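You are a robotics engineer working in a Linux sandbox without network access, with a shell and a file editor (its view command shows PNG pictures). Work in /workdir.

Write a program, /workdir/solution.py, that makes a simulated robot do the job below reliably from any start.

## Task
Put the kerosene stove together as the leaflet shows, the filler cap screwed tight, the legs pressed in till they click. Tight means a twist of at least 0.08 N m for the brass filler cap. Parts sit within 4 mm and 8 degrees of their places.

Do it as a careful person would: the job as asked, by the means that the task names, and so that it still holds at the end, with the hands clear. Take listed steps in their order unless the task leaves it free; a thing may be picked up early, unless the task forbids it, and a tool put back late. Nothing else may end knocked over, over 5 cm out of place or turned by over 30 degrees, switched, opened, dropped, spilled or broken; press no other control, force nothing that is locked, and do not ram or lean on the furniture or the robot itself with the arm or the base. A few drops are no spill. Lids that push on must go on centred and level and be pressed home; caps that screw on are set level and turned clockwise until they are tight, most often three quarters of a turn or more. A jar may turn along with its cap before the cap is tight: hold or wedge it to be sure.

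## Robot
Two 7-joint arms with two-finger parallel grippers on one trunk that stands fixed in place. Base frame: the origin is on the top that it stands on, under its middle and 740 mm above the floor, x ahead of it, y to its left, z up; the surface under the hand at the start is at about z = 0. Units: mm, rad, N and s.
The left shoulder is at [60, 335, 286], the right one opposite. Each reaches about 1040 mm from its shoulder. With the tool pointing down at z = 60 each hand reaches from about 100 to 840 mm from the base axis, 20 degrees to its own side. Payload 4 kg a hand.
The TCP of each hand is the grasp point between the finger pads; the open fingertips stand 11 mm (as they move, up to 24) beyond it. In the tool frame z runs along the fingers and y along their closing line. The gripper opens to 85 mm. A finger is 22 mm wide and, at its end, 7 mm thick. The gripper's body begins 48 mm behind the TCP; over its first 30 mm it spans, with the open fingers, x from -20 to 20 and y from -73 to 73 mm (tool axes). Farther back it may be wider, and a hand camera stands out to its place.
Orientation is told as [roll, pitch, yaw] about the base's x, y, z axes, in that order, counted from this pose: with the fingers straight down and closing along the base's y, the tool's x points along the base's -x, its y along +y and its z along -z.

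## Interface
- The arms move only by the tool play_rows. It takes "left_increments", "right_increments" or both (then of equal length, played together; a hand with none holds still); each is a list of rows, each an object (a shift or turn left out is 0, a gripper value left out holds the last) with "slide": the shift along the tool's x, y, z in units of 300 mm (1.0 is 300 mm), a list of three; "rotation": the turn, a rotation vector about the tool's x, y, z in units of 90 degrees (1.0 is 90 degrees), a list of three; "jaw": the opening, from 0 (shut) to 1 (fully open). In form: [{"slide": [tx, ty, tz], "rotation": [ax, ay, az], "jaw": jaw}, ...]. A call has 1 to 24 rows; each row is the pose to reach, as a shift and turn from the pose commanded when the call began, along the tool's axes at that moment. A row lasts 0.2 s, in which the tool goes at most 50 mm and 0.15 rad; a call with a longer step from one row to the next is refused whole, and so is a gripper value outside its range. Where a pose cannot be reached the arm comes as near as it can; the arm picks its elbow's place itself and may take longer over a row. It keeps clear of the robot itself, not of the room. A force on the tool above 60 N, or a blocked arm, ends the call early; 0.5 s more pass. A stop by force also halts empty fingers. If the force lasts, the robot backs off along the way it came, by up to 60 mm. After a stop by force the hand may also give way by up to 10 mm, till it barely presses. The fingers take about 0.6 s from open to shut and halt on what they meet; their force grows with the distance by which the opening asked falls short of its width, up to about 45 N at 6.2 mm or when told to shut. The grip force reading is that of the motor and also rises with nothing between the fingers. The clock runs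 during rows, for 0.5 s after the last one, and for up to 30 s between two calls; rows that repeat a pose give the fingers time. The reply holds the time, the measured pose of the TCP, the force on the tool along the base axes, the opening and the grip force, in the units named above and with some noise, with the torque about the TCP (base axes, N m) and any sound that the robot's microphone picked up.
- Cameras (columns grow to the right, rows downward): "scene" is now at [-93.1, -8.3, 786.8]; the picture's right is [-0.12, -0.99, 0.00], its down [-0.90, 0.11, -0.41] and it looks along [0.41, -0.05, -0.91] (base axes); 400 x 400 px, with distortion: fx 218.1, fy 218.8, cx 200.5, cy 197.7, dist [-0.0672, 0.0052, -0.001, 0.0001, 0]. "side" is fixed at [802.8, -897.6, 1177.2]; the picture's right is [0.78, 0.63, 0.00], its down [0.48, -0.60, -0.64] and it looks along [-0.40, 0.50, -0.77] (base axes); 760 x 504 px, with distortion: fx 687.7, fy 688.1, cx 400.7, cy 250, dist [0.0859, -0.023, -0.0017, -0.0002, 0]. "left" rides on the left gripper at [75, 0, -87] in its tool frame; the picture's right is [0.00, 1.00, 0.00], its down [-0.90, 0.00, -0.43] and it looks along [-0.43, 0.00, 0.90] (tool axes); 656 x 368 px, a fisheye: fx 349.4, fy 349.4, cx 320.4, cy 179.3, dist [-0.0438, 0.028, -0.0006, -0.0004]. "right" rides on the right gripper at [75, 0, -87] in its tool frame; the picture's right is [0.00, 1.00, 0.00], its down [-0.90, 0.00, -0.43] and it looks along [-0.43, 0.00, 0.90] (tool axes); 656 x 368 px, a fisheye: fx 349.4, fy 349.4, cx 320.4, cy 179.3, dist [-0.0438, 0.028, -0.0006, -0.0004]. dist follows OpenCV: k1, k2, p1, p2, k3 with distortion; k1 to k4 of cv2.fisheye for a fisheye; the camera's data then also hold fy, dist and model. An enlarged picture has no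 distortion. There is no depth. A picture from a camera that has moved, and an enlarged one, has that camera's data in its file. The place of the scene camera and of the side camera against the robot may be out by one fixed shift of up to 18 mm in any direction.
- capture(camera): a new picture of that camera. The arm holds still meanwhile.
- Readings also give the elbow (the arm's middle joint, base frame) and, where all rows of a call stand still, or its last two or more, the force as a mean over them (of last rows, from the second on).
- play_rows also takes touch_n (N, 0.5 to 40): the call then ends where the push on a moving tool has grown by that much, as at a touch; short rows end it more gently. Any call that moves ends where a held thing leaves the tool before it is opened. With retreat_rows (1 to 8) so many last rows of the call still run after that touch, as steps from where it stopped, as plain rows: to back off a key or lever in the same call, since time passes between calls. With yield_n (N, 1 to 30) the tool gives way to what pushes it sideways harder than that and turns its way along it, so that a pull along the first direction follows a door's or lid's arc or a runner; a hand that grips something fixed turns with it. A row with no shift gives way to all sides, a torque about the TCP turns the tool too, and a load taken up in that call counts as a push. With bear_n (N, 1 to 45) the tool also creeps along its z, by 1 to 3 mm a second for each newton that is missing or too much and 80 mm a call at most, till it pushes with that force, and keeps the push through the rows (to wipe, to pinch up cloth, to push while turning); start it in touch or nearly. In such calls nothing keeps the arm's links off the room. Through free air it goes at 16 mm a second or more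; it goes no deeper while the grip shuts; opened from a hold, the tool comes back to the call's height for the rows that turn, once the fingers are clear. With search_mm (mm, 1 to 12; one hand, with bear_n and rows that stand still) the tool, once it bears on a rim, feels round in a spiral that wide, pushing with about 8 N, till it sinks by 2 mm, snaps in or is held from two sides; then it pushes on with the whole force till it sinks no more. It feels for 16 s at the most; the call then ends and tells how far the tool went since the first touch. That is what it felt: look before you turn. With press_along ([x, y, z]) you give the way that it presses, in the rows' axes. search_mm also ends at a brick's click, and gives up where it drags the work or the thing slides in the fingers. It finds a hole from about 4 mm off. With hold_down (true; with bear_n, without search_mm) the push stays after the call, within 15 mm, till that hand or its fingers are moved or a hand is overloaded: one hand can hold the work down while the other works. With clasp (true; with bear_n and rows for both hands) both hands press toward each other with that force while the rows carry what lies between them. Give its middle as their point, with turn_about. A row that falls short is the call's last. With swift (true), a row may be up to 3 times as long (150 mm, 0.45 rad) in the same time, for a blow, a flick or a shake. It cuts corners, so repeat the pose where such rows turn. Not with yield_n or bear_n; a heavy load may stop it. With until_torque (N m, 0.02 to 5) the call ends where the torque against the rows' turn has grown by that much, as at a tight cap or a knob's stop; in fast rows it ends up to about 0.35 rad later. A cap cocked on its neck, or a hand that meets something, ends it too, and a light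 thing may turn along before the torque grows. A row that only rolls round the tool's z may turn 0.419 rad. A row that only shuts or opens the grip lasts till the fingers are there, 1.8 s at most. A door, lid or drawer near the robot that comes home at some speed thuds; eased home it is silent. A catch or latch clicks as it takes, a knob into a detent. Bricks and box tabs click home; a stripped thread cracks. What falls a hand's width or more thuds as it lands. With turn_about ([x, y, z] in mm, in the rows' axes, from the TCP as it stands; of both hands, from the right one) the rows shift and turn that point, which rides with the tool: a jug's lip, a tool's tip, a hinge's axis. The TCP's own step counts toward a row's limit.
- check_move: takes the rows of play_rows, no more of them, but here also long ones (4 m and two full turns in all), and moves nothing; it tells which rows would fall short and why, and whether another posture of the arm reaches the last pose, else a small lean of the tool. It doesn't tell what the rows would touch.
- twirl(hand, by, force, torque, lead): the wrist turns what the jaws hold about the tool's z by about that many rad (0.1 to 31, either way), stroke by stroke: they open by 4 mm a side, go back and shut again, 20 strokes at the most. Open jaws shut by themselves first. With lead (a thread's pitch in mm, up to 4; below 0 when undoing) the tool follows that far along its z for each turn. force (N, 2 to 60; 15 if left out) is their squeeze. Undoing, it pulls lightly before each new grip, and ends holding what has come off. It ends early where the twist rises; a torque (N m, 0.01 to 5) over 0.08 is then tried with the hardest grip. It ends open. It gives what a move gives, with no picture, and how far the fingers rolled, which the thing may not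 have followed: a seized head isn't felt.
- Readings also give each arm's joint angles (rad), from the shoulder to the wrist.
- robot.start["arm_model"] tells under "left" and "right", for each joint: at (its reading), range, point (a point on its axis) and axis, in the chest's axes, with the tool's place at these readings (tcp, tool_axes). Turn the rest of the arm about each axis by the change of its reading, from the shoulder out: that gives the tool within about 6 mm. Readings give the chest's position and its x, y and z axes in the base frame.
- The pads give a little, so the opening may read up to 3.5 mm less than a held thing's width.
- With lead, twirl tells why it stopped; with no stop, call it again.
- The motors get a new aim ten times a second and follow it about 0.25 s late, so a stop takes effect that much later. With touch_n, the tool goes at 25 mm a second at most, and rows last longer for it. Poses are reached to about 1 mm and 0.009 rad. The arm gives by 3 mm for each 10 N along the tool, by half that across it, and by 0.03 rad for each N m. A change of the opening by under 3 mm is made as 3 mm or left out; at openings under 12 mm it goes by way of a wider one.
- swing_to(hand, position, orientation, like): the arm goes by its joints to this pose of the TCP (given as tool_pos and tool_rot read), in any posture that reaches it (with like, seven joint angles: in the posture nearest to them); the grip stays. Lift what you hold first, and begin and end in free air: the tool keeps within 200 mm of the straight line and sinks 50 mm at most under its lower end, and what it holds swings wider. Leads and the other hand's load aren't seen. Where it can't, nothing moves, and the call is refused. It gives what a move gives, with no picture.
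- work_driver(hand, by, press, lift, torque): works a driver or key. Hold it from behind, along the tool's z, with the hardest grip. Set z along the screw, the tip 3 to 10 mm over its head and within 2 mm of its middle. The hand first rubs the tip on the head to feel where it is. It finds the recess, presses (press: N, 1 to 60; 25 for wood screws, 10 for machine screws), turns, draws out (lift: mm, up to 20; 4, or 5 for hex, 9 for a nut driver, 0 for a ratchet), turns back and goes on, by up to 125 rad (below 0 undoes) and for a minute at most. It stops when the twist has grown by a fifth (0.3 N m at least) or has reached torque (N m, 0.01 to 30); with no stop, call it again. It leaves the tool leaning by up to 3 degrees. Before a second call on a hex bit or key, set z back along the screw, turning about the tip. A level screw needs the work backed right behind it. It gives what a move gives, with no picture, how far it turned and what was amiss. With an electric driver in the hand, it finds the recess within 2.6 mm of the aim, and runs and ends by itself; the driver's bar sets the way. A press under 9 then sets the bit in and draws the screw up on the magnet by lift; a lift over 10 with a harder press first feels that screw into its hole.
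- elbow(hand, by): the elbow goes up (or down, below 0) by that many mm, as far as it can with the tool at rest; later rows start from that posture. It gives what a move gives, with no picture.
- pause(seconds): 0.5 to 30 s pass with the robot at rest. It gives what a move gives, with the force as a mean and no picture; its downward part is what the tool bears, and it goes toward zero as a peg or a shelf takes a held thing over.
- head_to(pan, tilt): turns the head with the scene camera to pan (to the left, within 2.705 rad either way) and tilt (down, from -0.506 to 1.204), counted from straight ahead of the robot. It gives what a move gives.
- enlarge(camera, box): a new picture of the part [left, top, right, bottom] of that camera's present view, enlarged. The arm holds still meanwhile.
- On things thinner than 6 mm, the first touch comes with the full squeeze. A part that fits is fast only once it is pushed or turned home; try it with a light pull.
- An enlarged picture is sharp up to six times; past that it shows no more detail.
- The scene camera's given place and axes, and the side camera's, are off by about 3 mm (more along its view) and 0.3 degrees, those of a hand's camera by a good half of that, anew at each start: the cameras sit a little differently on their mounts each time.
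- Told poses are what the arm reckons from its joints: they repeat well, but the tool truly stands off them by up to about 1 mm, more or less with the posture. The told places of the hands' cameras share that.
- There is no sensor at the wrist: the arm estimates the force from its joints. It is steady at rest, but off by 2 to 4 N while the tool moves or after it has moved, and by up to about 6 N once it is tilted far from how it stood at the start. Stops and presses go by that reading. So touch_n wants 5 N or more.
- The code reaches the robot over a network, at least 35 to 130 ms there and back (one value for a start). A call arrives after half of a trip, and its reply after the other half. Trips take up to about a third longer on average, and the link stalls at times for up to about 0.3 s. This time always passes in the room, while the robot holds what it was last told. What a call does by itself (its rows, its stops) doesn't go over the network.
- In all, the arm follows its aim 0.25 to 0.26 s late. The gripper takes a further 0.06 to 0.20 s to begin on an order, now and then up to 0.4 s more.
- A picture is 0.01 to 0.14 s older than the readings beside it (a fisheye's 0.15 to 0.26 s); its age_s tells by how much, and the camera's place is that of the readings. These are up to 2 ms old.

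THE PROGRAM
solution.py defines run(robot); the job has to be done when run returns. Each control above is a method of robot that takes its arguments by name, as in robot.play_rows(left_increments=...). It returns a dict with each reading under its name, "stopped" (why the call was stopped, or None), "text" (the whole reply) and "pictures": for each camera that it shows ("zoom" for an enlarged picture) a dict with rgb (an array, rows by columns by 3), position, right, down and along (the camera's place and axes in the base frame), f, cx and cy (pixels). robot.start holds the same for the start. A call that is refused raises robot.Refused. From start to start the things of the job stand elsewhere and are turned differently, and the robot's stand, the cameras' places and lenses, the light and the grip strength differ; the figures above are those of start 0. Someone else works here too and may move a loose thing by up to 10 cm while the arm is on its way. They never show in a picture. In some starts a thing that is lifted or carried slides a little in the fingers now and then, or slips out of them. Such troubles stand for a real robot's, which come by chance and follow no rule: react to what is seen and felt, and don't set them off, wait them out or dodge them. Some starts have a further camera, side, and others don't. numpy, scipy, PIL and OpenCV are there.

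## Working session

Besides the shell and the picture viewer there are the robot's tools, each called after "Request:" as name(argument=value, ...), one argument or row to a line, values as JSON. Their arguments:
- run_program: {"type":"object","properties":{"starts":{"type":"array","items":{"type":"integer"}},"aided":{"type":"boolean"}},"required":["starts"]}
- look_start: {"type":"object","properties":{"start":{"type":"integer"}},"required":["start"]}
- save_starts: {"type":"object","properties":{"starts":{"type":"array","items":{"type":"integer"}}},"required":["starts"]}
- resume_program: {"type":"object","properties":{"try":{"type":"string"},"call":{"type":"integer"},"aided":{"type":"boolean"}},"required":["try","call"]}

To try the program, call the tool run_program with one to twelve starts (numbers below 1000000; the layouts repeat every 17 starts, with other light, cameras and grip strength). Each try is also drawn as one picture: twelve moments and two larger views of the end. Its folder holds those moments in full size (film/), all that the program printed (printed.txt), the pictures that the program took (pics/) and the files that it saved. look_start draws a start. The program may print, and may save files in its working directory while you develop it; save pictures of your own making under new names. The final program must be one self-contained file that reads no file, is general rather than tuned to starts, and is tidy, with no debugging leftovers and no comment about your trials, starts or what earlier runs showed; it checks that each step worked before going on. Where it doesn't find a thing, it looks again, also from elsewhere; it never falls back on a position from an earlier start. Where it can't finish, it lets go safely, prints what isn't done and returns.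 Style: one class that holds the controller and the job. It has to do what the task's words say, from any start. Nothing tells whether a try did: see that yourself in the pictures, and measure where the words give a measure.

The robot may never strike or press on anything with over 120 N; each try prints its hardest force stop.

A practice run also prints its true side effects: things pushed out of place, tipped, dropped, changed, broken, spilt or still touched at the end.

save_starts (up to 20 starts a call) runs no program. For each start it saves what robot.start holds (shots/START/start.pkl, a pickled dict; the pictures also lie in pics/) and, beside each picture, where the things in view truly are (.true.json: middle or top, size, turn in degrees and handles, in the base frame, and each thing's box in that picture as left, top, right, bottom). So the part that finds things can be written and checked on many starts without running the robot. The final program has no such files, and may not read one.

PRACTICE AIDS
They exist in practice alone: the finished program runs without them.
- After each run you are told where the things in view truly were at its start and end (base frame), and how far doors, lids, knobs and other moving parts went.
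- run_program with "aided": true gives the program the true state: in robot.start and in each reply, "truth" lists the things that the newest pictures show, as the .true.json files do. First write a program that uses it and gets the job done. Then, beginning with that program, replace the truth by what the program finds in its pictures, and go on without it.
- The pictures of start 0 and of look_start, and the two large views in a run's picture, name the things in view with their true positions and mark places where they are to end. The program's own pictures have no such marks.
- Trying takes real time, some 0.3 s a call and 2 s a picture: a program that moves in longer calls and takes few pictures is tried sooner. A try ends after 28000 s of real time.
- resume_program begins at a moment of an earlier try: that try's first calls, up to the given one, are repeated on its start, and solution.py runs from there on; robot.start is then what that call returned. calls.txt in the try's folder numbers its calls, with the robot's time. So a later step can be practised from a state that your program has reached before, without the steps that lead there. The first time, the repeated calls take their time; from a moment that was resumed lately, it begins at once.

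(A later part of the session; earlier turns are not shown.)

```bash
cd /workdir/dev; cat src/d_grips.py src/c_arm.py; cat off.py; cat x9.py; cat state.sh; cat t_state.py; cat t_a.py
```

```text
# ---------------------------------------------------------------- grips

LEANS = (0, 15, 30, 45, 60, 70, 80, 90)
BEYOND = (105, 120, 135, 150, 165, 180)


def both_ways(leans):
    return sorted({side * lean * DEG for lean in leans for side in (1, -1)})


def pinch(at, width, spare, yaw=0.0, leans=LEANS, past=7.0, rise=5.0, cost=0.0):
    """Grips on a point of a part that is so wide there, with the fingertips reaching past it.

    spare is by how much the fingers open beyond that width to come and go.  As they lean,
    their hold rises along the part.
    """
    return [Record(tool=tool_pose(np.array(at) + rise * abs(np.sin(lean)) * Z, yaw, lean)
                   @ frame((0, 0, past - finger_reach(width))), width=width, spare=spare, cost=cost)
            for lean in both_ways(leans)]


def nip(at, width, spare, bite, yaw=0.0, leans=(70, 80, 90), cost=1.0):
    """Grips on a slim part that lies on its side: a corner of the fingers reaches bite past its axis."""
    grips = []
    for lean in both_ways(leans):
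        sine, cosine = abs(np.sin(lean)), np.cos(lean) + 1e-9
        corner = (bite * np.sign(lean), 0, (min(bite * sine / cosine, 22 * sine) - bite * cosine / sine) / 2)
        tool = tool_pose(at + turn(Z, yaw) @ corner, yaw, lean) @ frame((11 * np.sign(lean), 0, -finger_reach(width)))
        grips.append(Record(tool=tool, width=width, spare=spare, cost=cost + 2 * cosine))
    return grips


def endwise(length, bite, yaw=0.0):
    """Grips on the two ends of a part that lies on its side, with the fingertips reaching bite past its axis."""
    tips = frame((0, 0, bite - finger_reach(length)))
    return [Record(tool=frame(length / 2 * Z, turn(Z, yaw) @ turn(X, side * DEG)) @ tips, width=length, spare=10, cost=4.0)
            for side in (90, -90)]


GRIPS = {
    "cap": pinch((0, 0, 12), 26.8, 12) + pinch((0, 0, 7), 26.8, 12, leans=(45, 90) + BEYOND, past=3, rise=0, cost=1),
    "wick": (pinch((0, 0, 50), 7.8, 9) + nip((0, 0, 52), 7.8, 9, 2.9) + nip((0, 0, 29), 7.8, 9, 2.9)
             + pinch((0, 0, 29), 7.8, 9, leans=LEANS[4:], past=5, rise=0, cost=1) + endwise(58, 2.9)),
    "narrow tube": pinch((0, 0, 62), 48.2, 14) + pinch((0, 22.3, 75), 6, 9, leans=LEANS[:3], cost=3),
    "spreader": pinch((0, 0, 18), 16, 12) + pinch((0, 0, 10), 50, 12, leans=LEANS + BEYOND, rise=0, cost=2),
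    "wide tube": [grip for side in (1, -1) for grip in pinch((0, 44.3 * side, 84.5), 5.5, 8, leans=LEANS[:2])
                  + pinch((0, 43.3 * side, 80), 7.5, 12, leans=LEANS[2:5], rise=0, cost=1)],
    "leg": (pinch((0, 0, 91), 13, 9) + [grip for z in (105, 75, 45) for grip in nip((0, 0, z), 13, 9, 5.8, leans=LEANS[3:])]
            + nip((0, 0, 16), 18, 9, 8, leans=LEANS[6:], cost=3)),
    "ring": [grip for angle in np.array([0, 30, 60, 90]) * DEG for side in (-90, 90)
             for grip in pinch(polar(71.4, angle, 8.2), 41.2, 12, angle + side * DEG, LEANS[:4])],
    "rest": [grip for yaw in (0, np.pi) for grip in pinch((-3, 0, 20), 8.9, 10, yaw)
             + pinch((0, 0, 14), 8.9, 10, yaw, LEANS[3:] + BEYOND, past=2, rise=0, cost=2)
             + nip((-10.5, 0, 26.5), 43, 10, 3.5, yaw + np.pi / 2, LEANS[3:], cost=2)
             + nip((-10.5, 0, 26.5), 43, 10, 9, yaw + np.pi / 2, LEANS[2:], cost=2) + endwise(30, 2.9, yaw)],
}
for slim_grip in GRIPS["wick"] + GRIPS["leg"]:  # the camera cannot tell how far a part has slid that it sees end on
    slim_grip.cost += 8 * (angle_between(slim_grip.tool[:3, :3] @ (75, 0, -97), Z) < 15 * DEG)
TURNING_GRIP = pinch((0, 0, 13), 26.8, 10, leans=(0,))[0]
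PRESSING_GRIP = pinch((0, 0, 134.5), 7.6, 12, leans=(0,))[0]
TAPPING_GRIP = pinch((0, 0, 139), 7.6, 12, leans=(0,))[0]


def purchase(points, width):
    """How far inside their rims both pads bear, right opposite each other, on points told in the tool frame."""
    x, y, z = points.T
    inset = np.minimum(11 - np.abs(x), finger_reach(width) - z)
    near = (inset > -3) & (np.abs(y) < width / 2 + 6)
    if not near.any() or np.abs(np.abs([y[near].min(), y[near].max()]) - width / 2).max() > 1:
        return 0.0
    one, other = near & (y < y[near].min() + 0.15), near & (y > y[near].max() - 0.15)
    apart = cKDTree(points[other][:, ::2]).query(points[one][:, ::2])[0]
    return inset[one][apart < 3].max(initial=0.0)


def makeshift_grips(part, others):
    """Grips for a part that lies awkwardly: the usual ones, slid and swung till the fingers are free of the others."""
    random, points, found = np.random.default_rng(0), np.vstack(skin(part.model, max(1, part.model.size / 100))), []
    usual = [(grip, tool) for grip in GRIPS[part.kind] for tool in spins(part.model) @ grip.tool
             if (part.pose @ tool)[2, 2] < -0.5]
    for number in random.integers(len(usual), size=4000) if usual else ():
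        grip, tool = usual[number]
        twist = random.uniform((-12, 0, -7, 0, -0.4, 0), (12, 0, 2, 0, 0.4, 0))
        tool = tool @ twisted(np.eye(4), twist, finger_reach(grip.width) * Z)
        firm = purchase(carried(inverse(tool), points), grip.width)
        if firm > 2:
            fingers = np.vstack([hand_model(round(grip.width + spare)).skin for spare in (0, 7)])
            free = gaps(carried(part.pose @ tool, fingers[fingers[:, 2] > -5]), others, 2.5).min()
            if free > 1:
                found.append(Record(tool=tool, width=grip.width, spare=7, cost=6.5 - free - min(firm, 4)))
    return sorted(found, key=lambda grip: grip.cost)[:20]


# ---------------------------------------------------------------- arm kinematics

def arm_geometry(model, chest):
    """An arm's joints with all its readings at zero."""
    points, axes = np.array(model["point"] + [model["tcp"]]), np.array(model["axis"])
    tool = np.array(model["tool_axes"]).T
    for joint in reversed(range(7)):
        back = turn(axes[joint], -model["at"][joint])
        points[joint + 1:] = (points[joint + 1:] - points[joint]) @ back.T + points[joint]
        axes[joint + 1:], tool = axes[joint + 1:] @ back.T, back @ tool
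    return Record(points=points + chest, axes=axes.round(), tool=tool.round(), limits=np.array(model["range"]))


def forward(arm, joints):
    """For each set of joint angles, the places of the joints and the pose of the tool."""
    joints = np.atleast_2d(joints)
    rotation, places = np.eye(3), [np.tile(arm.points[0], (len(joints), 1))]
    for joint in range(7):
        rotation = rotation @ turn(arm.axes[joint], joints[:, joint])
        places.append(places[-1] + rotation @ (arm.points[joint + 1] - arm.points[joint]))
    return np.stack(places, 1), frame(places[-1], rotation @ arm.tool)


def postures(arm, tool):
    """Joint angles that reach a tool pose, and for each set how awkward it is."""
    upper, fore, wrist = np.diff(arm.points[[1, 3, 5, 7], 2])
    aim = tool[:3, 3] - wrist * tool[:3, 2] - arm.points[1]
    if not 240 < np.linalg.norm(aim) < upper + fore - 6:
        return np.zeros((0, 7)), np.zeros(0)
    swivel, flip, fold = (grid.ravel() for grid in np.meshgrid(np.arange(-60, 61, 15) * DEG, (1, -1), (1, -1)))
    aim = np.tile(aim, (len(swivel), 1))
    for _ in range(3):
        span = np.linalg.norm(aim, axis=1, keepdims=True)
        line, span = aim / span, np.clip(span, upper - fore + 1, upper + fore - 0.01)
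        up = Z - line * line[:, 2:]
        up /= np.linalg.norm(up, axis=1, keepdims=True)
        out = np.cos(swivel)[:, None] * up + np.sin(swivel)[:, None] * np.cross(line, up)
        along = (upper ** 2 - fore ** 2 + span ** 2) / (2 * span)
        elbow = along * line + np.sqrt(upper ** 2 - along ** 2) * out
        q1, q2 = np.arctan2(flip * elbow[:, 1], flip * elbow[:, 0]), flip * np.arccos(np.clip(elbow[:, 2] / upper, -1, 1))
        shoulder = turn(Z, q1) @ turn(Y, q2)
        forearm = np.einsum("nji,nj->ni", shoulder, line * span - elbow) / fore
        q3, q4 = np.arctan2(forearm[:, 1], forearm[:, 0]), np.arccos(np.clip(forearm[:, 2], -1, 1))
        rest = np.swapaxes(shoulder @ turn(Z, q3) @ turn(Y, q4), 1, 2) @ tool[:3, :3] @ arm.tool.T
        q5, q6 = np.arctan2(fold * rest[:, 1, 2], fold * rest[:, 0, 2]), fold * np.arccos(np.clip(rest[:, 2, 2], -1, 1))
        q7 = np.arctan2(fold * rest[:, 2, 1], -fold * rest[:, 2, 0])
        joints = np.stack([q1, q2, q3, q4, q5, q6, q7], 1) * arm.axes.sum(1)
        miss = tool[:3, 3] - forward(arm, joints)[1][:, :3, 3]
        aim = aim + miss
    room = np.minimum(joints - arm.limits[:, 0], arm.limits[:, 1] - joints).min(1)
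    awkward = 2 * swivel ** 2 + 3 * np.maximum(0.4 - room, 0) + 0.4 * (np.abs(q3) + np.abs(q5)) + (fold < 0)
    good = (np.linalg.norm(miss, axis=1) < 2) & (room > 0.06)
    return joints[good], awkward[good]


def arm_balls(places):
    """The centres and radii of balls that cover an arm, from the places of its joints."""
    links = [(places[:, 0] * (1, 1, 0), places[:, 1], 6), (places[:, 1], places[:, 3], 8),
             (places[:, 3], places[:, 5], 7), (places[:, 5], places[:, 6], 4)]
    centres = np.concatenate([np.linspace(a, b, count, axis=1) for a, b, count in links], 1)
    return centres, np.repeat([52.0, 58.0, 52.0, 46.0], [count for _, _, count in links])


def arm_things(arm, joints):
    """An arm's links as things that stand in the way."""
    places = forward(arm, joints)[0][0]
    ends = [places[0] * (1, 1, 0), *places[[1, 3, 5, 6]]]
    return [Record(kind="arm", model=model, pose=frame(a, Rotation.align_vectors([b - a], [Z])[0].as_matrix()))
            for model, a, b in zip(LINKS, ends, ends[1:])]


def tool_pose(position, yaw, lean=0.0):
    """The tool pointing down with its camera looking toward yaw, its fingers leaning that way."""
    return frame(position, turn(Z, yaw) @ turn(Y, -lean) @ DOWN)
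"""offline: load a checkpoint with the readings of the last view"""
import sys,pickle,glob,time,re
sys.path.insert(0,'/workdir/dev')
from stove import *
import stove
np.set_printoptions(precision=2,suppress=True,linewidth=200)
class Un(pickle.Unpickler):
    def persistent_load(s,k): return MODELS[k]
def load(run,call):
    d=sorted(glob.glob('/workdir/runs/%s*'%run))[0]
    b=StoveBuilder.__new__(StoveBuilder); vars(b).update(Un(open(d+'/ck%04d.pkl'%call,'rb')).load())
    b.dir=d; b.pillars={h:arm_things(a,np.zeros(7))[:2] for h,a in b.arms.items()}; b.bounds=elbow_room(b.table)
    vars(b).pop("floor",0)
    for t in b.things+[m for s in b.lost for m in s.members]: t.relaid=getattr(t,"relaid",0); t.doubts=getattr(t,"doubts",0); t.origin=getattr(t,"origin",t.pose)
    if not hasattr(b,'now'): b.now=pickle.load(open(d+'/v%03d.pkl'%b.n,'rb'))['now']
    return b
def view(b,n):
    v=Record(**pickle.load(open(b.dir+'/v%03d.pkl'%n,'rb'))); v.rgb=cv2.imdecode(v.png,1); v.cache={}
    old=b.now; b.now=v.now; v.robot=[MAST,*b.body(HANDS[v.hand=='left']),*[b.body(v.hand)[k] for k in (0,1,4)]]; b.now=old
    return v
def overlay(v,thing,others=(),scale=2,col=(255,255,0),img=None):
    if img is None: img=cv2.resize(np.clip((v.rgb/255.)**0.6*255,0,255).astype(np.uint8)[...,::-1],None,fx=scale,fy=scale,interpolation=cv2.INTER_CUBIC)
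    pts,_=visible_outline(v,thing,list(others),4)
    for u in project(v,carried(thing.pose,pts)): cv2.circle(img,(int(round((u[0]+.5)*scale-.5)),int(round((u[1]+.5)*scale-.5))),1,col,-1)
    return img
def truth(v,name,near):
    return min((t for t in v.now['truth'] if name in t['name']),key=lambda t:np.linalg.norm(np.array(t['centre'])-near))
from off import *
b=load('025_start8',587)
for d in sorted(glob.glob('/workdir/runs/02[2-6]_*')):
    for l in open(d+'/log.txt'):
        m=re.match(r'ANYWHERE (rest|leg) (\[.*?\]) merit (\S+) \[(.*?)\]',l)
        if not m: continue
        b.dir=d; vs=[view(b,n) for n in eval(m[2])]; model=MODELS[m[1]]
        known=[new_thing(k,p) for k,p in vs[0].things]
        tank=[t for t in known if t.kind=='tank'][0]; old=np.array(m[4].split(),float)
        if np.linalg.norm((old-middle(tank))[:2])>130: continue
        r=search_anywhere(model,vs,known,middle(tank),115+model.size/4)
        print(d[-12:],m[1],m[2],'old',m[3],old.round(),'new %.2f'%r.merit,middle(r).round(),[t['centre'] for t in vs[1].now['truth'] if m[1] in t['name']],flush=True)
#!/bin/bash
# state.sh run call -> t_state.py
python3 -c "
import base64,zlib,sys,glob
f=glob.glob('/workdir/runs/$1*/ck%04d.pkl'%$2)[0]
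open('/workdir/dev/t_state.py','w').write('\nSTATE=%r\n'%base64.b64encode(zlib.compress(open(f,'rb').read())))"

STATE=b'eJzsnQmcTXUbx4exLyEUyb6OPVok3IOyTUbWkG3MzjBjZuypUcgyZRvJUiqlLNFGipypKFokKXrTSlTWbJHK+z/33ue69z9nxsgwM3zn83563vndc8/2nO/3LPd/TWKeOb0L+Dl/xiXXSsoTHDckPtn5/6LDwhOSk/ImjI4Ni09OKtY1akhsdFhQ8JCw+NjgkLDk2ckBXZwT5ouNiRqaoCa5YejwIbGj6/cPiYkLqz9keHRCVHBcXPDo5KQi/ePCQmKGxifEDQ9JUG9MyuucMjkp/9BQ1ySzkwP9Jia3zjUw+bHkLsm1AnMFFgj0n5QcWTQpb6i1Atabcoc3SZ4y2fW6f1KuZslBQUEdzqkf538C/RKSB05pnfLZp+qnSJDR2PpZkGBYv366IsQoMGXAK9PyBhnRX4Q2vu+PBKOR9fq3w4zum42vKqrpi9y1udiq+4cbJ48/PSQy98PGvAcqd7m1YJDxYu3iFYLV9Af3Ntl/S6lJRv93ci16XU3ffOXIIiemJhiTR05/fezcJGPy6bEFahUKMpZ+fXT4n48lGCnnhlbsvX+6cd/kGSWWFAsykro+WWPVhATj3LESK9vMnGU0fLtjUHT+IGPlC/kf6KXyeb+PKfvKlmQjWW2G6sIotc8ji0QWs3ZLZAnZKfmdO6XslNYv+9n+HDXd/yfR/bvDfjrP9PK6Pn2iVvXp03h/6vm7NichJibaZnP8ZXPa2a9+qtmZ9rm2uHzRUUOiEuz3X27XAmNnTA6YeXdMgRR3Nb6O3372w7m5UtzV0F/367Kgyds/POdIKLK535EWeVK9/uw/7UqU7eGX4q6pXrdWbPjApLxxURGRCcmR+VzsRBZMvY4FZKd4DmVnfSEhRQ7lvptPB/iVCjLeSpo17aO/ElIauw/lo1Wb53uocJBxtt+Z8P7Bw1NO3Je3z5FcDxtdpk1/aEm+IGNZqeafBpxNSBn7RIsH3is5ySiy4PX569QhPrVfm2P95ySk/PxBxMGh6lAe3D9XgYrq0LxjWkifP2cmpKx5oFOjMupQ3jG1896frwsywqbc+dhD0xNS3qjVfWN1dSjPLdnkgxY3BhmTf2q87VmV37G0/p1J7kM5ssJ/OIrTOsr0n0T7wyLV9InpH0YXnt65JdUz8QDWX0+UNXEuqW72O3KHJ+WPjYqODo5znhwi/fuq/7gP4qQ8g6OGhiYn+atTh1L7kJjQsGjPEZ6ULz4mOio0Prnv+Sh/bEz06IiYoTaA5pHNNHz3T4sUV21v2P4+IMF3evW7SzyRwdHhyUFJeWJj4sNsF5fHtTjP/rfvW6o+Zvp0rtUdGBwyOPuvpn/I8ITkKUl54yOD42KTJyflDY8Kiw5Nvd4dl+cKTHKueKtK9+b3K7Rz8ealw24x5s+b957xa0MjoM/0d3b2a2gMa14o4rtlDYzp75/sWfip+sbKtj91uHNiPUt7zSLi6hoHO6+tP6d/HUOtQPHdeesYpVe2/aPKitrWfOZFdaltTT/m1dMBxgcna/X585kAY+fi2OYt7gmw3ldh4oFaVCo1C6vwKHwKr8Kv8Cx8C+/Cv/hA/CC+EH+IT6Sqi6Hjqxo1NCYe6Lzr8S4NjBdim3+8zlHfWv763+rWM34aU2rljTfVtZb37D356xgVJx6YGX8iwFBre7ZeiwBrubsT9tayptuwbmotIyI8PDz3LbWMsaVWtm2/s6a1HrVmjKtpzbfQzqpUKjUrq/AofAqvwq/wLHwL78K/+ED8IL4Qf4hPxDeSq/ndFb2/nuW3evN31DVO1epTcfN7zuuTEqdW1rbe519tYYDRZW2Fk52n1LK8tf/hETWt92/+8Oaalq+WFv2ghrU+nbtF1XA+sVhQrIbRTq3Qz6urG32sDetDpVKzsgqPwqfwKvwKz8K38C78iw/ED+IL8Yf4RK5rxD8ynbpvmjEqqo7ln0eW9KhtrU/CjtYBHs+p9/dsWMHpww79CtcwWhTa+UaZ7tWt9ZjT/2w1Q002Yslz1ZzXY4faVrO853fr4arWev00JplKpWZlFR6FT+FV+BWehW/hXfgXH4gfxBfiD/GJ3D/JdY74SN6nfPfLhAPO+5ydr+9yXp9s+XFTDctT6657o7o1v1eaPVvNet+iQY9XtZaT+FrjqpYPg09/U8V5PeZIrGJNf2BijSqux9afVqZSqVlYhUfhU3gVfoVn4Vt4F/7FB+IH8YX4Q3wiz2nkfkque8RPMh81XdOZQ2pY61fX7F3d4z21PsXL3VbVmn/u9lWqWPON9o+ubK1Xxw7XV7b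W//qZaytZ10k7d/arZHlwbYW8VCo1K6vwKHwKr8Kv8Cx8C+/Cv/hA/CC+EH+IT+R5sDy3kfsruQ4SX8l81XQznj7ivD4Z/8nuKtZ1VPyZLZUtj4XVfKuS5a9Vy9pVtF4f1mROBefzoU0/lbeuuyZ2rV/e+TzppzE3U6nULKzCo/ApvAq/wrPwLbwL/+ID8YP4QvwhPpHPneT5sDzHkfstuS4Sf8ly1HS/LB1W2eNB6/2Fn6pgrdfwiLibLZ/V3Z23nOXB7VFdbrI8OOrPZ8q6Px8rQ6VSs7AKj8Kn8Cr8Cs/Ct/< truncated 23190 characters >Lz7qPsSxrl6XuQfV/DpWOf7Q5nKZdEC/Wjyxze9qpl3fqf/k74WizZl7j3aOswx8d+FXmx/b7ih0Q9uzvf4dbN535LXpR9RKHmqzoU27gQPOn1a35G/33nORjm6P9Yp4994BZju3oVvUeOux5+tn9IAe9L51GJ+/tCo0Mipk8PlrSe9fL3CU92rz8vIGn2w1gzv/GRVR7PzF5OO7Fvyy84uhRogrd/R0Tyevt7zrxhNPnYxPtb7/XKGLyTzWJlpXkz1y/+dbuBun7Pt12rn4NG/hTp9KqN49d980b+G+b7Z3aquP5V83udA2preGR+pPbjai0T6H/5m+t64tst+z92blHVOvc4NhRj5Xbsp08nrXv+/pvXlr6qfbZ91dWHnzHUUP/np9htYwQyRn7bXkS1Pev/WDP+7L2Obkzm090KzofAbWeJC/+i2w4KA8Ft52l5IXtNMdu/wHPa9A/er6pme+vL6vY+/buUN3+z3qSAm6+dQ9A46bvyb8MmLUPX0dS/J126dOo47erQ+ffqVBd4ffpm+C+h44Ye7ttCP4xXOPmLcnPFHzdEJ3x0dd4k4tVvOrGti33KrSnTO2TReyU8+fqpl/q5neV7nTklPf9nG8e+9vRUdMKNzMr+mmm549udZc+OcjVQ+rvJP/XZ2s68fHxV7un1cK3jvtWMDXGxacC9puXVd2rVt6xik1v435ah5ZkidjK+lzurXovDRIN0z77U7/amk/ZwkodLpx1ZcGpAnpnCWv3P759ssJ6eSVw++vETEkTUjDAhOOJjdIG9Lwci++vTSwdMaOgAydbkNyZ+B0u+CF7zdZp9t53W/IFdZqkLms3e8LTn8dZqa8/vS9G8J/MRfX+mdyyZ+izAIT76i24d8jjqOvPLir/YszTb/NG/qEfrDXfL7HfbefaB/uuO/jWfMKLZ5pfnx3/5rv/XvE/KJjocor82XSAf3w29u3HlUreS723aYpjw0y+7tuiEy/ww3aDtj8rrnpy9+/OzxikFlw8mNt96p9mfBB/W3trOtL90/tIe8+HzVugGNt7TteGvNArPmZ+/rxxZq7zv62MWMmyeQD+vpNByfGt4hN84C+48j0hypu7JbmAR3+VPzwIl9kxgHd3XVOd7jP/Z4DNmXQ4V9fmBwr536zm3s6eb3t0lUDawakHoUk5/7rdsxpOq9b8YwdAZl3QBsh52ZaNzC7X2/z7hP3DXRUmX4s7I9P7jL91rwcVtuxzcw3YemG0AcGOtY838boplbT/KNYvopbp5h+e9t9fGDmHvOf94s2NY/d6fimut/t81U+o3Hubr3U/EYuP/HyyZMZPOtc6IB+JvaRMqqLZo8+E5+JfCv4/KmvwPO3lBnxpaOWO1/omu6Cp0b3PjePfTVl0W+fZckBXXZj4UOrW6d9QLe5Zc+cscXTvozq1e1knVu/vpwHdJ7aTU9PckSneUCXG3JgdZN5aV/M5nvllbqDVmXiZVTGDug3yuYaaN1ZLr1jc/4B9eLNUiMaDdhd4hGHX8p3Oyr3eMwx4J2GjQ/9Gm9223Rw1K3K0NsfKPjE6G+STb/iM2775b2vzR/qjqr8/ffjzVL3zJkUvzfZrPPewfln/zliVm8cPuflfzPpgC71229371Er+XyDDzcGbosXQzv8qv7Sr3SHnx2rm5Z9eNyOeHPOjElN1XSOgc4nAOdviLrOCehzouMA8+U7V8+aOkLdEB2YsPBPNb87Dhc4XSyD1GXyAf3gH59EDDiT9n1B0MNjijWPTdvQBxIH7rhpU2Yc0I+92W/2gg6zzXxdV2+d5jUCJzy8apNuyTFGAVduLnNPJ6//G5CYt9HC1ONc5YAe2nX6nE7dS2bsCMi8+4JSZru23/16/kHFjHyz3xs3Y5s5uuwzfk9F6Hylvi9wT+/JZX4zBxU7s618Bi85Mvm+YNnponmv23PY/PSOajsPPt/VPPbsHcVnr9vmiN05v9Hem+um1Os19OcnxgWbrY912WY9ENh6dPWb6/IMNv3G5i7wdtO95ui3K+Uds26bmbf8HbU/XTLUjI3o9IG/mp/RvkzkunWZBGneoP7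PLT542Hz683FrPvwh1Hyn4pt/50rY5hjw/T93FDpbO2VMK2NNz5Bgs87arx/40xo1te/DDkuX9ffs6G8XRDS+PmGb+VPM+NeHL+3uGDaq5aIlan5ffZj/6Ue2ZQmknZuXGLihQtr3Bd0f+27fuvvuSxPSVfWXbXl4c2ZA+kjz+fHNjn/vePjnZ3OH5D7o2WkVVviN+PSfQcZ4V24+6p5OXn+21btd7zuXerC4PIYrX/LYrlmnr8vYEZChs87XGTnr3F6t4bTpCqr3HvpyS7Wloxxbaj5y+8KZ2xwp77c68MuEmimPjqs8ckpUtKPhLfHbH1WrebR16KrvKk40/d4o8czjv253NFy0MGTArG3ms2Gtf1s84xGzU6VVoa3V/PL8/Fv+mzPrrDOr4Ev5K+w9bB6veLBjue4xjiq3rVoS9MY2x4wlNU+8OzcgZcqjYZMeqh/t2PDW1JUWdTMHdgs9/Vx/j3lKv/xEubA3tpkxe4JP93+5k1kk8fj3AWp+zxUv8vG0HRd/QCfliYsa6vx0s6D/fz6kc7XdNctRNe1Del7/o3+/mM6Qgrk9j/0v4nhYhlY+/UO66LonzvXN/6N59ufGa5u8fsBzyH4d16TknkdHGmdcuVnEPZ28/mWdln+NyJX6oxI576wq8lCB99756gJXtZfpedSr62X2sqD51gitb+S8IfmrzdJfPc9qmvmfC6247JT8M88X2BzXeedu56iw+a7zThHneaetTJiBs03yj7Umr14+wPzuj1FTrc8qE8ND3qvk6GP67Z5W7t03U8wCt9840jre/bpvXJdr7QDHq/3WPvfe/sGOjZN+DSwS1zllY8uzFW4+MtjR8PuvD/1buY+5OFfgW9b9dWLEHc0/3JfBLbkQnM3v8HtxYMoAc9Qfi+odsx7Uy1Om5FwFFm3dYd4wZsrT1vF6dMUbcyJSBjjuL9d964x3Cq93tyOl1W2/bf7rnW9arMi79/hQ9b773U+hesXcFv5+sSYZWknfkRYjo0LDKiUMHxhmEVr3vxM6e1GXM2/XT5tQv69ezhe5LW1CP1p53fbtS7pmaAvSJ3TbXQ+HP/PsPnOLq3oO6XOj3/vaf/mDhjs3ZTp5vcl7iZUmv5r6G1ayZL+PFyd/sOytrCH04p8YO8dg1miT1uaYN/w15dXjT/RK43Vtc1yE3uDKXIQWuGhCv6p/9wLrEeyQA6N3Nozq69jV8q1bnvu1gpn4qV+v2d+eMRtvbta05OC+jtX9Xh12UB0SPWp/tajvDbHmm7+12bli0D0pnZ7fmxBVrLzjoxvnmMkqv6lw+OeKaHPJayUbPDE1g1tyIULbDW0UovRh7v976Yivk/s6BshjteIBd5775WPHt70DHyk2oa/jrTwlIyzNBLtu2hzu3Z1y54/Fdn8bNcAxON/Da9b2HuBo775pm7z639B64zO2kj6EFh4aHBcXM9LDaKf/zuhvQadqHUrnLLrg0J8/9lx1JRj1d075o7n03p6/jllz/izaof69S042TDDcuSnTyesVj40rUiU49bcsZcl+NywbGvDbexkaOpgNGL3AdGapNXcdfqROxna4m9F2Zb3OotddNKP52nftYJ1QNkx6q/gN4b0dPzbdGfxM9TC1xsf8W971kaNL1S3rHgvp7Ri9KbKJNUS4f9s8vz9wewPT79SBwZUr73ecu/PRKYNqhJnX1Qld9/my+mbb7n4nLJyeDBwUXe6rLhnbkgsxuuj6/91kjQX6fH6Ph6MCezv6yYOVAXXu/M5c79i3Yu7U55v2dozrf28Fa3xHiPZg5dMGvbbniRpgLng04MEZDwwwhdHfFlVYmJw7Y7vbh9EC8bFxYcGhYXEWoHH/HdCx0ZFb99ROG9AXr2tw80sT0wa0zx+xzSOPD8zQBqQP6NPu5w+lXc8RPEdsq5Kbnp+1+UHDnZsynbweccPCUqt6jk+1BrncS/abvPzEqWOv5pST6AWmM6cWbFU4+Af56ycX2BwL0MDi//X69rcT77b4Rh2k8WvWrX2lx/2OG5ZP3t/qtlEOvz8i6hVa/YvZeGnlnZF+PR0fjWk461PrlqduqTa5iz7oSFxb7Z11vfc5FrWs2v2n2qPMd7//c8iJ0g86zkYm3rJMza/djSumbPFvlbFNuBCZ80buW2+ROaBMqxF/57rfESxkJv5Rc/rqp8xNj98z5pzKj+V+4bClj1EPR+X+7pd/75LFzCq4tMi9itT4Co881Xv6Ry3aN2i11fpM4Nyr81459F3G9rPvyNqQ4FgLyjn/Hcp2ke0OvNk/Kk0om7Y+N2xykV5pQvnzOfOdMj9kxuOUz9xXrJ9qV7aF+z34wcnlQwx3bn6mXdnuKLu31cRf0/g3F9SSj+5e9UrHUnuv9FkzjWeejlXhi0ukfFsiRV+8vkI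zNPfI/O5+sVPZj0/Inyq6wOa4zppNnV/4+ey/stn9tzGJvQodMcsHrb3u2HfRjoNN7l80utznpl+nbkmvL8ljtP00uNG2ijGOSZt6hh+1PF3FqDbzk3vMxCJPH/n46eOOPZO3ftKj3OeOxa2O++17vZcZOLtDXLiaX1Lg7im33Sh/ROkCW3IhNpvVHXL71qOHzeAtK9+eWW2o4+3vutfp3m2bmXJz95Dnvi1uVD75z5Nr6sY4jDZJ26yV7NHzs9A6pyZ6bvmH55s7uGO3bY6ZVWe0zf9FJ7Nz8O2/7Fbzi4zu/3i/B1pkaCW1B0Nh8c5vMqy9MJxjN5+atrn0Acfce/Pe9Gihnzw9z3u2bZ9zVTsZT7pyh0wnr98z/PEV/q8MStFX5woNxnJuWsa2MK2B/aebh5iRIxI8A/sXaAP7p1d76tb7ioemObB/19RKRY68kfofNrDfwvTWsMfjmxNvefQX8/2U2AbPvrrf04OPiy+f+vesEMOdO3q6p5PXn59RdtKi1UNS9cDzbZKjf4aU75ax7/tkon6Wu+898vcp1bjGkufWux4u/2AuiQjZ82LyjcaSJr+cXTrzGXk0ZuZzTjezWd+DL69ZvehLz/Sygu75mRX63TSh1IlWGdrhbv1U9tZPoYvWT6WRg5c8cuKA43n/e1+be7yvY1jkDyNvrf6DGWuuebTj5prGr8/+VfPOu3s5Fn8wbqx1A97q3v0bFjS8z/QrtbpG9d3fm203FlvURE0/artxbOP08o65jrbjJp44YDa5OXnAR6szuCUX0k+Xja98/fDLBxxb586s9dwb3R3bf19cv1yZH82GQ2p+PeTN2sbwo+UGmeV6OUo/OnOK9Z2E3QNmvjQ6bsL6QlOfuffO0e+s//u9mX+UVdNfX9bx2uyW7c3W78/6c/zLB8wOv782KCDDlwZhSXmirS9N9E3+T5DWenzw21usQduFF+zuvXGMmTf4ofm7lkSaEf9bU3f96MFGzbO3Gns+GuMI/rzkT1+o6Z599Isve97axWz84+9ffdmhpzHw3fu/HjM30nxkz/+qp0zqYh6b+d5t1uDuPu/v/OP0xogMbURS/iFhQwaGxcWntxGD9lu/povzvl/6/vDdR0fM4wnfGj/+/q5jw9dTx+ytUanZL580iVpVqJ/hzk2ZLiQ2NP/xx4/dtSvhgVX3H2+QcvSOtsvWbb++2Qslq62bfOr7dYJzsU7xH38z4cDF4mzr0ovGeXkzmb0Lz0XrXatVLWW5z6OGVz347n5z2dw502saaeF8491l1v754sVc4tfx5tj10enE72MTmn9b1MjoR6dvv3l0YckV/uaX3T6q//d3BxwPFzqVMm/4D6YxcME3G0+VNeb2WHXS/PeIo/uDz0d1e2m8Y8jDpR9KqjDd4df8z5jy31c3qrV656+Ze2Y6bqnw3Dt9En4wy0Q9WXPf7gNmwh/5O/Ve2ypjG3Mhoj9uf/S63EVGmyveqT4qbsUBx/aTTxTOV+JH883SsbEj1pQzBkx4+LPl1rcPz96xcMuM8Y7fNxd566wR5u5MNaN41Q8P19oxxnHzbfkT3yn+o7mnRsKLc1ccMPe8FXNyVVzGVnL4wOCkfLHRwSFhThzSWVv57PD2mEYf39un3PqZKw5VrFyv8nqZ3/WN23/8/LIWnk9Chtb/atekl65zH0/F3+2ysfBr3RtVXm/UX1B3z9sb18l06a+l79oGW9/8DB564ZW92Jln9nSulc2bEBcVFqpW1drLeSLDokNd324PimwcNDwp/8jg0f1jhiek9Y13+bcV0ltGZONB1fKoc1xS3viEsFjt267Om7akPAOD48OSnd9HTsrr7PR/33OJ+jf6z0+39IHF3Vq/lb95+nvuXiMjey4pb2hYrPVlvXxJeWKD4xKSB812bklozNCw5Mmu3RqfHJgr1ef+g+qqneHc1EH18qQPX1rbOeKL7578eZh+83N+OhcGqf8dId/p2qfxuu92DrpVrWRgzUG3WWvdzVr/2/NY12V3WPFl2bqPnrvnyckpPzfT18b397RkfQlbN+ZKbJ27dylpbd1l693KK7F1wy+wda5HhLdor2fC1iVfia1bHhf506eV/l6vr43v7/L3hzNx6w5dia2Lu4BV8jj/exl6tzndrbM+C8uErUt/rTM4XUoGP6Zxbl0B19Z19E9v6+I8W+fczizdOiODH904ty6/a+ti0926ujm8d7XT3TrrW7SZtXUp+r6/2L2QsW/UurauiGvrGqbLXSZtnfPWzJS/8Z166w6ur5rnYLO0hpxdwtbdcCW2Lq/1n5S0t+5319Zpr2fC1v2eK72tK+jh7mCWc+eXsceSPluXX+Mud6rnra6tK5gRZ+Z2LuVHxzL3zb4sd6v1PG5FS8OdO2Q6ef2hP0aeqf9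0UBprL1tX5iK2rqBr68x0rXKRW+deiilPOGW5zn+Wb0XnFHcuj0w8W9/6xqbzqj3sf4F7oYvfuiDnlk3JxL7p40ekbzJ+JI2+pVzWLfOzHjPmjYgJjnbd0Kb7r8FVrtel1akS3ztecm/J6cJTE17es8nxxshGG79fF///5s4ELqbu/+NlCRXJkpI0tqjHUooknFNikJAaLaSmmpYxzUw1bbRoE+mJKFt5LCURyS7iDFL2NlGUmWSroR5k+1H+d2buHU+TeZ4ev/l5/V+vXr3u69zvPed9P99z7j33zDnfA4fsXMnap9xE1EBkH7iwe2NrBZgWXhuue9MBvhPZf583OlSUXzPyj26+mKEb0qU7wVD+llFblGfeDGIIpVVUZpqw3rhZjY2E4vPN+MDOscJWnMm7xfN6/eFI2CrFiNujgH/H+Lcx63TFOqIcXMePYh3Rrv7pH+2e+UBNXEfxVwYfUHAd3/Kvk0InBHN/BeNQKYZlOEPCpvQ9arUxEL8HydMIvwdgs/5O+rkNodz3Uow6OGPgL9BxrVeLZ+8jTUiWjtdjR8XypzjLS8e/rY94myBmhwG8TSDL4cO0DO/owVFSberz9zblSd4WLq/62IU20wyU8GcvUSbGkDpjXhw0bOj1PDdtLz4M3YJGu+hMNhqzXvSMPjrC/5e0mSG4TsRQ9xtcJ09LxuM+Iyy42rjOX/ChcQdc5366prwJx4J+SZsh8iSuIsq0dC9w0lD73n+QDtXW7n/C50UYlWCUXE/kF+O1k7Wlf+eVuv+Fr6UZEWN23b1N+76vNevEeNPqQliqo0xfrz1lrLhycOc9B+TJyLdBDbXOshk5TXenphyUzXgxMsP98Eu2XBgpqrQjsRdfI+uZbX+0e3PRcs8FBWDsfeSWzEplOgTDmjRrhYQ9l5H24HO67463gL6Dpr3MuusNHLRYKRGHHKFhesitYYIqYPp82Msd1w+B9kdTHBJ7NqPy9mtKe17Ih3Hqev2HWtp8cKN7aXk7pRE544xKhTpX8xyDoe6F6H77vjahp7eijo2fXI9UccZ10YutErMcYWj+xJcpQ6+jJSZ3PMq3VYA2nPFaQGDjWDkxuq4mjX9C4YPcEWu9oWEjIHRUTts7bJpTMCwyechvqGsCE0JoJqru9YjQ0aSKPZGT6wjZUTbZUcUlaBn60Kv0eAUidMwPsU7/8LzLjD/1niHNaVr8yJwj831dUbGx5i5rjsz6uNLWYvv6Rvkwtr3r+SLLqQVllzwZovjiAiD3yDqwI/EaerjB9FS7JQemKKK6LwuPgMBE1bmGcc3ApLl++cCWCtC7Uq8qr9UKvrtc0D0+9zpI0N4cOaO1HIyoWzzxuUYz+vahnKFdJx/Gk/cOuBWa8kG3uiKHEf0EYC7OOHKBvkOiBQfyI7YUGHQXAAPtaX3idtciY5wx577Plm2vrGDTVDWtGPdiwOuzyq5vfgUi4YynS6y2qMqJ0Z3uCSc+rAfqRqcnBCo2IUJH0xhe5WyM8aOJz0NL+BJNSosrOZH+BBE66nydcKnqsxUcW+U+PDK7Cn3S1BmqYJKJCB2pNzdu+qPrjD/zvkZOK7SjHAwDZb2vZ9yOr9P52BAIZb1nXEbpTI/o7ScXHfF+uIQB74cXnky8bWwSEkL0wxHeD59BMOXHqY9U4y+R+b5ebV25jPS8894qP69jZ8YDin7rTqaFy2RcdzRCux3K7psZHu67pufazvvXyJPxUveg0B4GHJmM15laEydVyGZ0qYrJOf6uy77+KcarR1VOsI7J1nHi5jLdtC8xMhl37RH0aX/etZWQP8u45fLO1uh9fjIZ9+r3uWn/KUom43R/s2X+2p5dZexKm5H+di00yMk0VmtYIOvbFSU3GM7fluYps/84eUo26R7s2vjVzzJaf6FrLNjkJpNRIwnkPfhgKfPZI09GGd+uSPd3z5ra6XRZ367I6/2A0qjEVcS3q4SR+HY1/neMf99/1BvPmfnoGSDmR1N25pe9Z5Sg29r2yucs2NAeP0/Mj7bHz1dauzaMdo2EsiYUX516yyFHiSoXxlen4+/E3HsNEtsGaiQ9K0OUh6NV9E+UotW1msuXPPCB0Y0uEZ62ZYg1R1nTsa4Z/ea24OOtDceB2/tzswZ+doR+J9OPhfqXoZQQeNakkoy8n4xiK7xuRovvH14eetNZLr5epj06TjiLf2gvJlmZ6QrWtWlPcn/lhMa81ko8vckXVpS8LdX3cgURuTG5woBuRdcLfu8fZAd2Kpm5JX9f4wnedJwJj84PiS3cqdDlZ8/fMuKhxJB0yLF7j60FEWaSuIBAOuRYWt+2+25VMkOOoQor6q76HR5yYbx0+MPBKVQe2p5hxj/QIACxoxzOU8f6o8TtG+zmzOXAGSWHFM9i6Yvpw4NmU3k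gq/eQQ8q3jZDq9D1u23KcYd2NqRYNV13Ah4NPYyvbmMhiyfD1wrhkzWO3ZvE5/1sd32j2ydu6w0+mjlOK9r/0Mf81Oj4YUbf/j/08lF69M3tsuQBcOLuz58H9bNQyNO5JP/8ASG0xizHH0nNOnxXE7ueBKbX9OC/SPZFq3Wmlm6qu8FbY9mmDYseid9OeaL77PRBVDSSrv8QYTbJinEc6yEdHSsdooRKdjNbZl2d6SgIsAekASykaTV8zcmQGWJKrjguqqGCGXRCYW5Iz5z7Wbi8ZlWyxmOiHCp4onbGey4Z/qjk/rcbSYx0HVAFyEFLfBXazbejgY29NZ7UlznD/aN1DUXp0YK91hTre1g/VPdz75AXGOMFixPFvrP+tjpy0N1/j97Bl6vjG1UqQaikz8ppcdTRYNirKpyIBZGv7JrAwvUB4oFpasRNqXt7UQJnJhp+uOxxiY+mrV5NVGOUJ6Agj+mzvg3Yg/8j29YfrbWGW3W+2b53sQLpj1qlsBWekgT8fz44c8NJ4uXx0jIYBYy2f1SEi9Mq5/MmrVvbkoktJQM3lBgOaHjAoVcO+F4nQKxemz8i0/3Yb7HByDP6ayYGbpAIKDcTfhT3rFJ7om8tHxxW6GUWw5TUiaRrv2B9UisbM2zo40aIMrfNtsVvTFgAzzjusqnG8i4otIr3P9WgBTdNHfkpKy0fZA07W6A+xhaefbNG5XFwGlDwy7ox6Ow2lrn5msbG+GT1lj/vgHS4fHfl9bcfZ798CiDhTJifKcys+BQKV+Emphl9YsP3onqKgF82AiDPVy8RJ8+KmMjB3dKrbsj5BMFlKR3Vcxx5y1PF0eNXB6Yt54KMfNDuyQwBW3jtTvCeXCwKZpkemRgfC8So3La4ebgJRmzRUjY356MWxTFDkfRuwNddFpDjbwrL+I/NKQsrA3b2V241XKqCJQxYYGLxqRnlaYV9HrZXPtwIxVi/9i12fmdqDN0yUrPgG0iu+t0Xf2mpMl7niGyk/0gm5HCQfxiTyfv0NWLsdYqx7gHk9HmmubStatHQmiDofsT4ZsaBhrLmb3o141PMd+XIk1l7vuoJbcb3oIOdyO+TtcMT6RWS7mqHm4Iz+IGtddTpKpI4xeS9c+z/vPCnfXj7f1/iCWyC9MLfmnc2nzGuShblAemFuTdqEI3ouMhfmIo+YMsvqIe5yYRwZ5LAmDtPx7Du2b8WUdShvz3Be4ntzkJ3eQydcwIJGMeDToKnrUMuff5rEYvo8DfE8zbe2A4aHPPWMrjnCfkO3Pqscbg44057Ob19ph9XXm87tmB3jy9eYBgO6XBjx6B9AOkqIV7d8ZZPdkUSUECAdJYS+ETxKu9w5fhxeNlJps6oOeyCf7xmVI17znTcKwLsePmY58/nISC+5bVGuPzqtqm+14jwbVo5LGJ+HpY/JzR7lt1GAKCkCX7UpEMxjGK1JSV0EW03PF0fPZKPhpAfw6LcVoCxrmLkw7PtLSrRbdLB86iMeaR9IR9rP/wLWnI2URNpH0pH21ZUUupdelBlpH70y0Sm01eq8n/DPMObcGXrvmjDgMf3EzTc6oWjLozFPxx8LQIznKQeDKoNh+9D1w7f3C0WWbxf+p0y4hcLroV/HONPB/YpBlDm7HKHliqpTr68EIArHY3XxCDqatDXZnofZffUbV96U7SMXxmGPzW7sxRhzmIb9nEEsUnJIyvgT61PoPD82Y3dJMIyzORToMisWOeerNO7Dyg7rf2bf5mw7kFR09mB2uiNU77j6GA3E+xQPlnxWBVld2+XzZ31NbK8ky9f/sL2SXH3txE/Sr83goUyVT71qKgRgmumJ+M+JVFB5o+Li6zgWDFZOvFeNpSvdd7RqzOCBmRWt6dFjKGjWWMrWE0c84XODDd3KH1FR0pdDL06q2YPn08v8hd/C/h/nWq49LR9fR+xiN30rKEWKC80jliu0AL2tZwUzLjqhhs3RL57lseCKK6c2CtMrFoTZ9z9fCmxqx+lbnbQDJiebftse4AmLxRvCgF34hjCDcV8vyoya75AjH1+7ddxKS/J8dNvr2G7dzU+ylZb0Lk5NN+7VnXrg9Ut8nTqeNumgFR+tUt9eTUsWoGoXZZ8DSysu+Vd5nyrksOCX6QFq7lh61bryT1lWfIBuzxx0hOuGzr8atDV0mwUs/2iwe2PDCvB6cFFB8acl6O0iT2H0LTS9R8mh9bvl4+ux8zTOzIJ8ZHssb/PXzQJ0lVGok3jdCV14trEiPowFr2+jxn7D0vtNMXpkDvnAfqE3OSTLDhwQUFQ+zrKAXPGyXkTCl/US7fp6mMoZ/gH5+Hryy5qZo/ObQRS//MyXHZfAw5SC1iEBWD/8NOnRbEs3OHBHz+ODki+C/T4+Z+dea0F9F2b0tTm6By2gjDuasdy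QmyLV19DA+7gT9/SLtmyXz7iZX893A1yOCcDAtw6TbVS/9w8jVM+UhpoHwQF4OkNsJzkfd9am7e5FH650qfhqRTQi9dXsqkud903/GUY1yEv12SkABiP/mHXXiI/6RlUzrVT80UzXMBuLXgxY0zujP8LSNyu4bo7YKUCFdd3rJ1l6gQ1DbhlGH7aGSy4uryNROKjEaFjfE6MnId7tqUOfY4wfBr6Jv8bp8m8fPzPWLJzLxV2fLHOsGdyMqy58k2PzC+d8dB4Pv7DPqNST7SpzPLxwZzZfn/UP4+H8rq2y/Sdfx9bO3Kx58AmKWJJtvfvwC3A7xsjm7oYqcPe849sLF1fAdeu5Xxsjn4I7ovRnIFxk9wAZ9nnm95Tiw23H59QQpRLj5sv8v7RbRcunPtabL38NR9aCYZQTBxrXC0DZqMbok+FlyLzp9KFuszgw4virzeHlL4DbmslTn9vwkcamh9ec9z1CM5u/7VDM84C7FZ9YMDSwfqfbbwmaQ9zQUodzn0IOCdDhTxtXqHgz5cIYSQPVuqYXQAKl4JPylRY0aOBNszeMY+gxVHW5NIkKi2ZnPqxYK8DTERLb8cDjPV8Nnrbbcb/hOr7FVyMTc5mKzRKW+9Nc5cJo87IinnGUgVRqTLsLt0iY0WO2jV6FF3JiD6+wOsmA1z7u8zxwUIBym7zHbNvlDApy2Tmbtfign8FCM85rCvQPvpERrsXH3s8XJ4GB/iB74PAJezD7ovK5imtGyEfH7HFX1Dz0o1Hixz91NTBGfc1XWr1sN6CX3I2Dm+oYcPrY3ARapQBN3JSyKmSlHXicsrDtP7t44O6+9PUtRRT4Mtzg1P2dPKRVsyLENCIZjGga+GdehQBdjj9xU3OcfBi3FJYkRuZGoG0ZvbboYYxHGZusCsI3IFa3bcF/PGbABS8TXjVVC1DWt2XTJu3XA41p43wSEnhgy3RuHPUUBYaWzNfPWcdD3rteT2sN/x2E5XpSDDH7AbOOrWKNkQ+j2WTHV9ec41DIzVZHNYzx2jyNQD16Aqo9fI10vpoBg46GaSTUCNCi0uprggs+4H33jMZp8TzwcLP6MquHFFga/3nQhVgeGrbrjwJ172TwoPuQ1FaMcVDLtOcr9OXDaK7umBlLCUfWx3o5DcMYTwwyitmflYi8lRqryp8x4PHRjdsO3hOg7a/nxcxOmI5WlD7LTNnGAxGLOVn9t1KgDtlFsSSNh55GkfMVDZJBw9K6gkdY3XC5EVgL5MS4lHQc1WvHo/Je/nvetregKyoPZ7eP3IBqo5cPC+Az4ByryGk19wXINK7+YGm9N1jtwcw6nswDxecSkw5eocDaXHaj+u88ZFYzOZI5ajMYHOTzZAJmf8TwDXWzrnwYP5iR0t6cXYtijX7jDxWOLxy77Vc1YwOKnn75IQtrM1YLLtgduYu1U4pXVfmSJeDpvku2O3N5oO/4xZk7siiwiJk+OPYwD43zoetBk2QwMzJozoc7AvRm6ZXKi3Jq19HKKtbj+p8HJZuS6K6XWtC+/OTqKWNOomdTFhjzs9xgrFf3W/2PCpCx4gpbt75clOY1LKxQmwfux2RRFhmac8PxyAEL8AgBQ/BIADUoeoog36GLjLSkXoE+QUymaDX4OPpiJQUF+nHhv3PYP5pwk/pgfGNjJpXNFm1s3NODymAEptrkdUtSZKZaM5O6M1khwtn+wjXwLJHRIsxItBMbGW7REgWdT+rLoHlxXDksFsOVzRJNnydDxmdRSEMypKiKwqSQYeAr0QHtr+YBLI7IHKzfyimkR/6HjPj0yM+PRpaTwecBzO2/L+YR5sI/VoAHTWSOvopjr5BRuyiEpxcZdhcHwKclqYjM/Vh+NCae9+1x769sWqFPRkWr68l5g9aQ0WVB/PBztq9oSQNExsJtZdm0AFfxbq1kaCPONKk/fpYayMYLJ4MCccDjJHXROTrLl8khUZneDJr4vsGbLy8YG2dvI4N7be/OzNl3i4yy8FLBpxqNhN+6qZLBjfMrp4DwZjL48kB5JjvzARnU6DWG3mtrpSUpi7KlMdwx2UU6rizAdaTPxe803k3kZVpSvwBfbx9p3QOui86SuTGK+IWhvqKDjvaE8MgHF56oPGTYTQwlse+ofI34/slcRfwA3diJ568qtv+r9OKslMmAmyk8zCKDvHO2QvFpSQPF1tLaG54U1yl14vSPxB8gPtlJffRcdb5QWzI47hOQTyrKwAomFaUfaLDH1BeVu5SMiKr23R8ZR3ob6TWGYXVHnO9f5LcrFqvODe6Hy79ODa9oE4WuIokYAklYs2GFkKgkTlAAk0R1ZwVxSBwfGkmo9dhA0moSy0ucn7KwxPnnydz+lzeYWhfnYCp7+NACOSTMgb4cXxZTrFsBIW6luFqTof8jvFhlsT0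1VHzPIvM/cd9JnEgc0ISnJamd7Dqe7mRHw+h8aFRPEpvKHE/i+DJwr14VCvj5ERm8FeoWWkUTRkcIwtyHnRU+K3owqX601CTlQI6vlxdJtLNhkpIHVikCaHglNcTrGr5MENOZi1fqHoG+q3ErElEjJQc2OFdS9zBqSCoZ4ZxJPURs1gpJyl4slrCGs11Xi/OYT1y6HL80CAOkv8YegB3w6C1YiugCDnGBvTQa/Q1hIxuM/k5J2PbwwuitSqJ4OO+JC/81DXsJfoHLf0HjIHcae+7P0yzjyolGUonc9v4/oOH0JzxFXPkznlr7r2nU8UjTXgyszYnjTf9AIkfCYS6doOYReUsO7DtAwTkyoOyIPD340lCD3LHHdiDOJAmz+yOutfiB515pLsk9Sw7MOoplrfBjLg/C3oskzaUmCpz/Y6mgtFQrO0nlQNBKDpZ1RDKWgSSRyrOTVP2wflWw8EXBJom23Pg753kTpUmIvCX3uhc/mNiRSFb99iIu9O5E1Nc3gMXE3kcckijU43cgBsEhqeI+nYDmEMqMJGxmdQAiJg2KgQL/AkRk7uvWZSC8BpC5q0jSd991IPhjnykoSNt3AYhDcLjzCYX2/mugRT8G+q4Qfa00UH+8vfkyGLQAkjB67ncm3734ZU5EeTZrpZnMiVOSg8kdmdxlMEnapm0nkfqIKzaD9tc6HUzo8r2VdfLYZCkGMqR2gOECGTALCHvvTgL9EIZFMHgSEv17GLgMdhWGFhQ08f8AkEVD8g=='
def run(robot):
    b=builder(robot)
    try: b.run()
    except Exception: log(traceback.format_exc())
    log('END cpu',time.process_time(),'clock',b.now['clock'])
```

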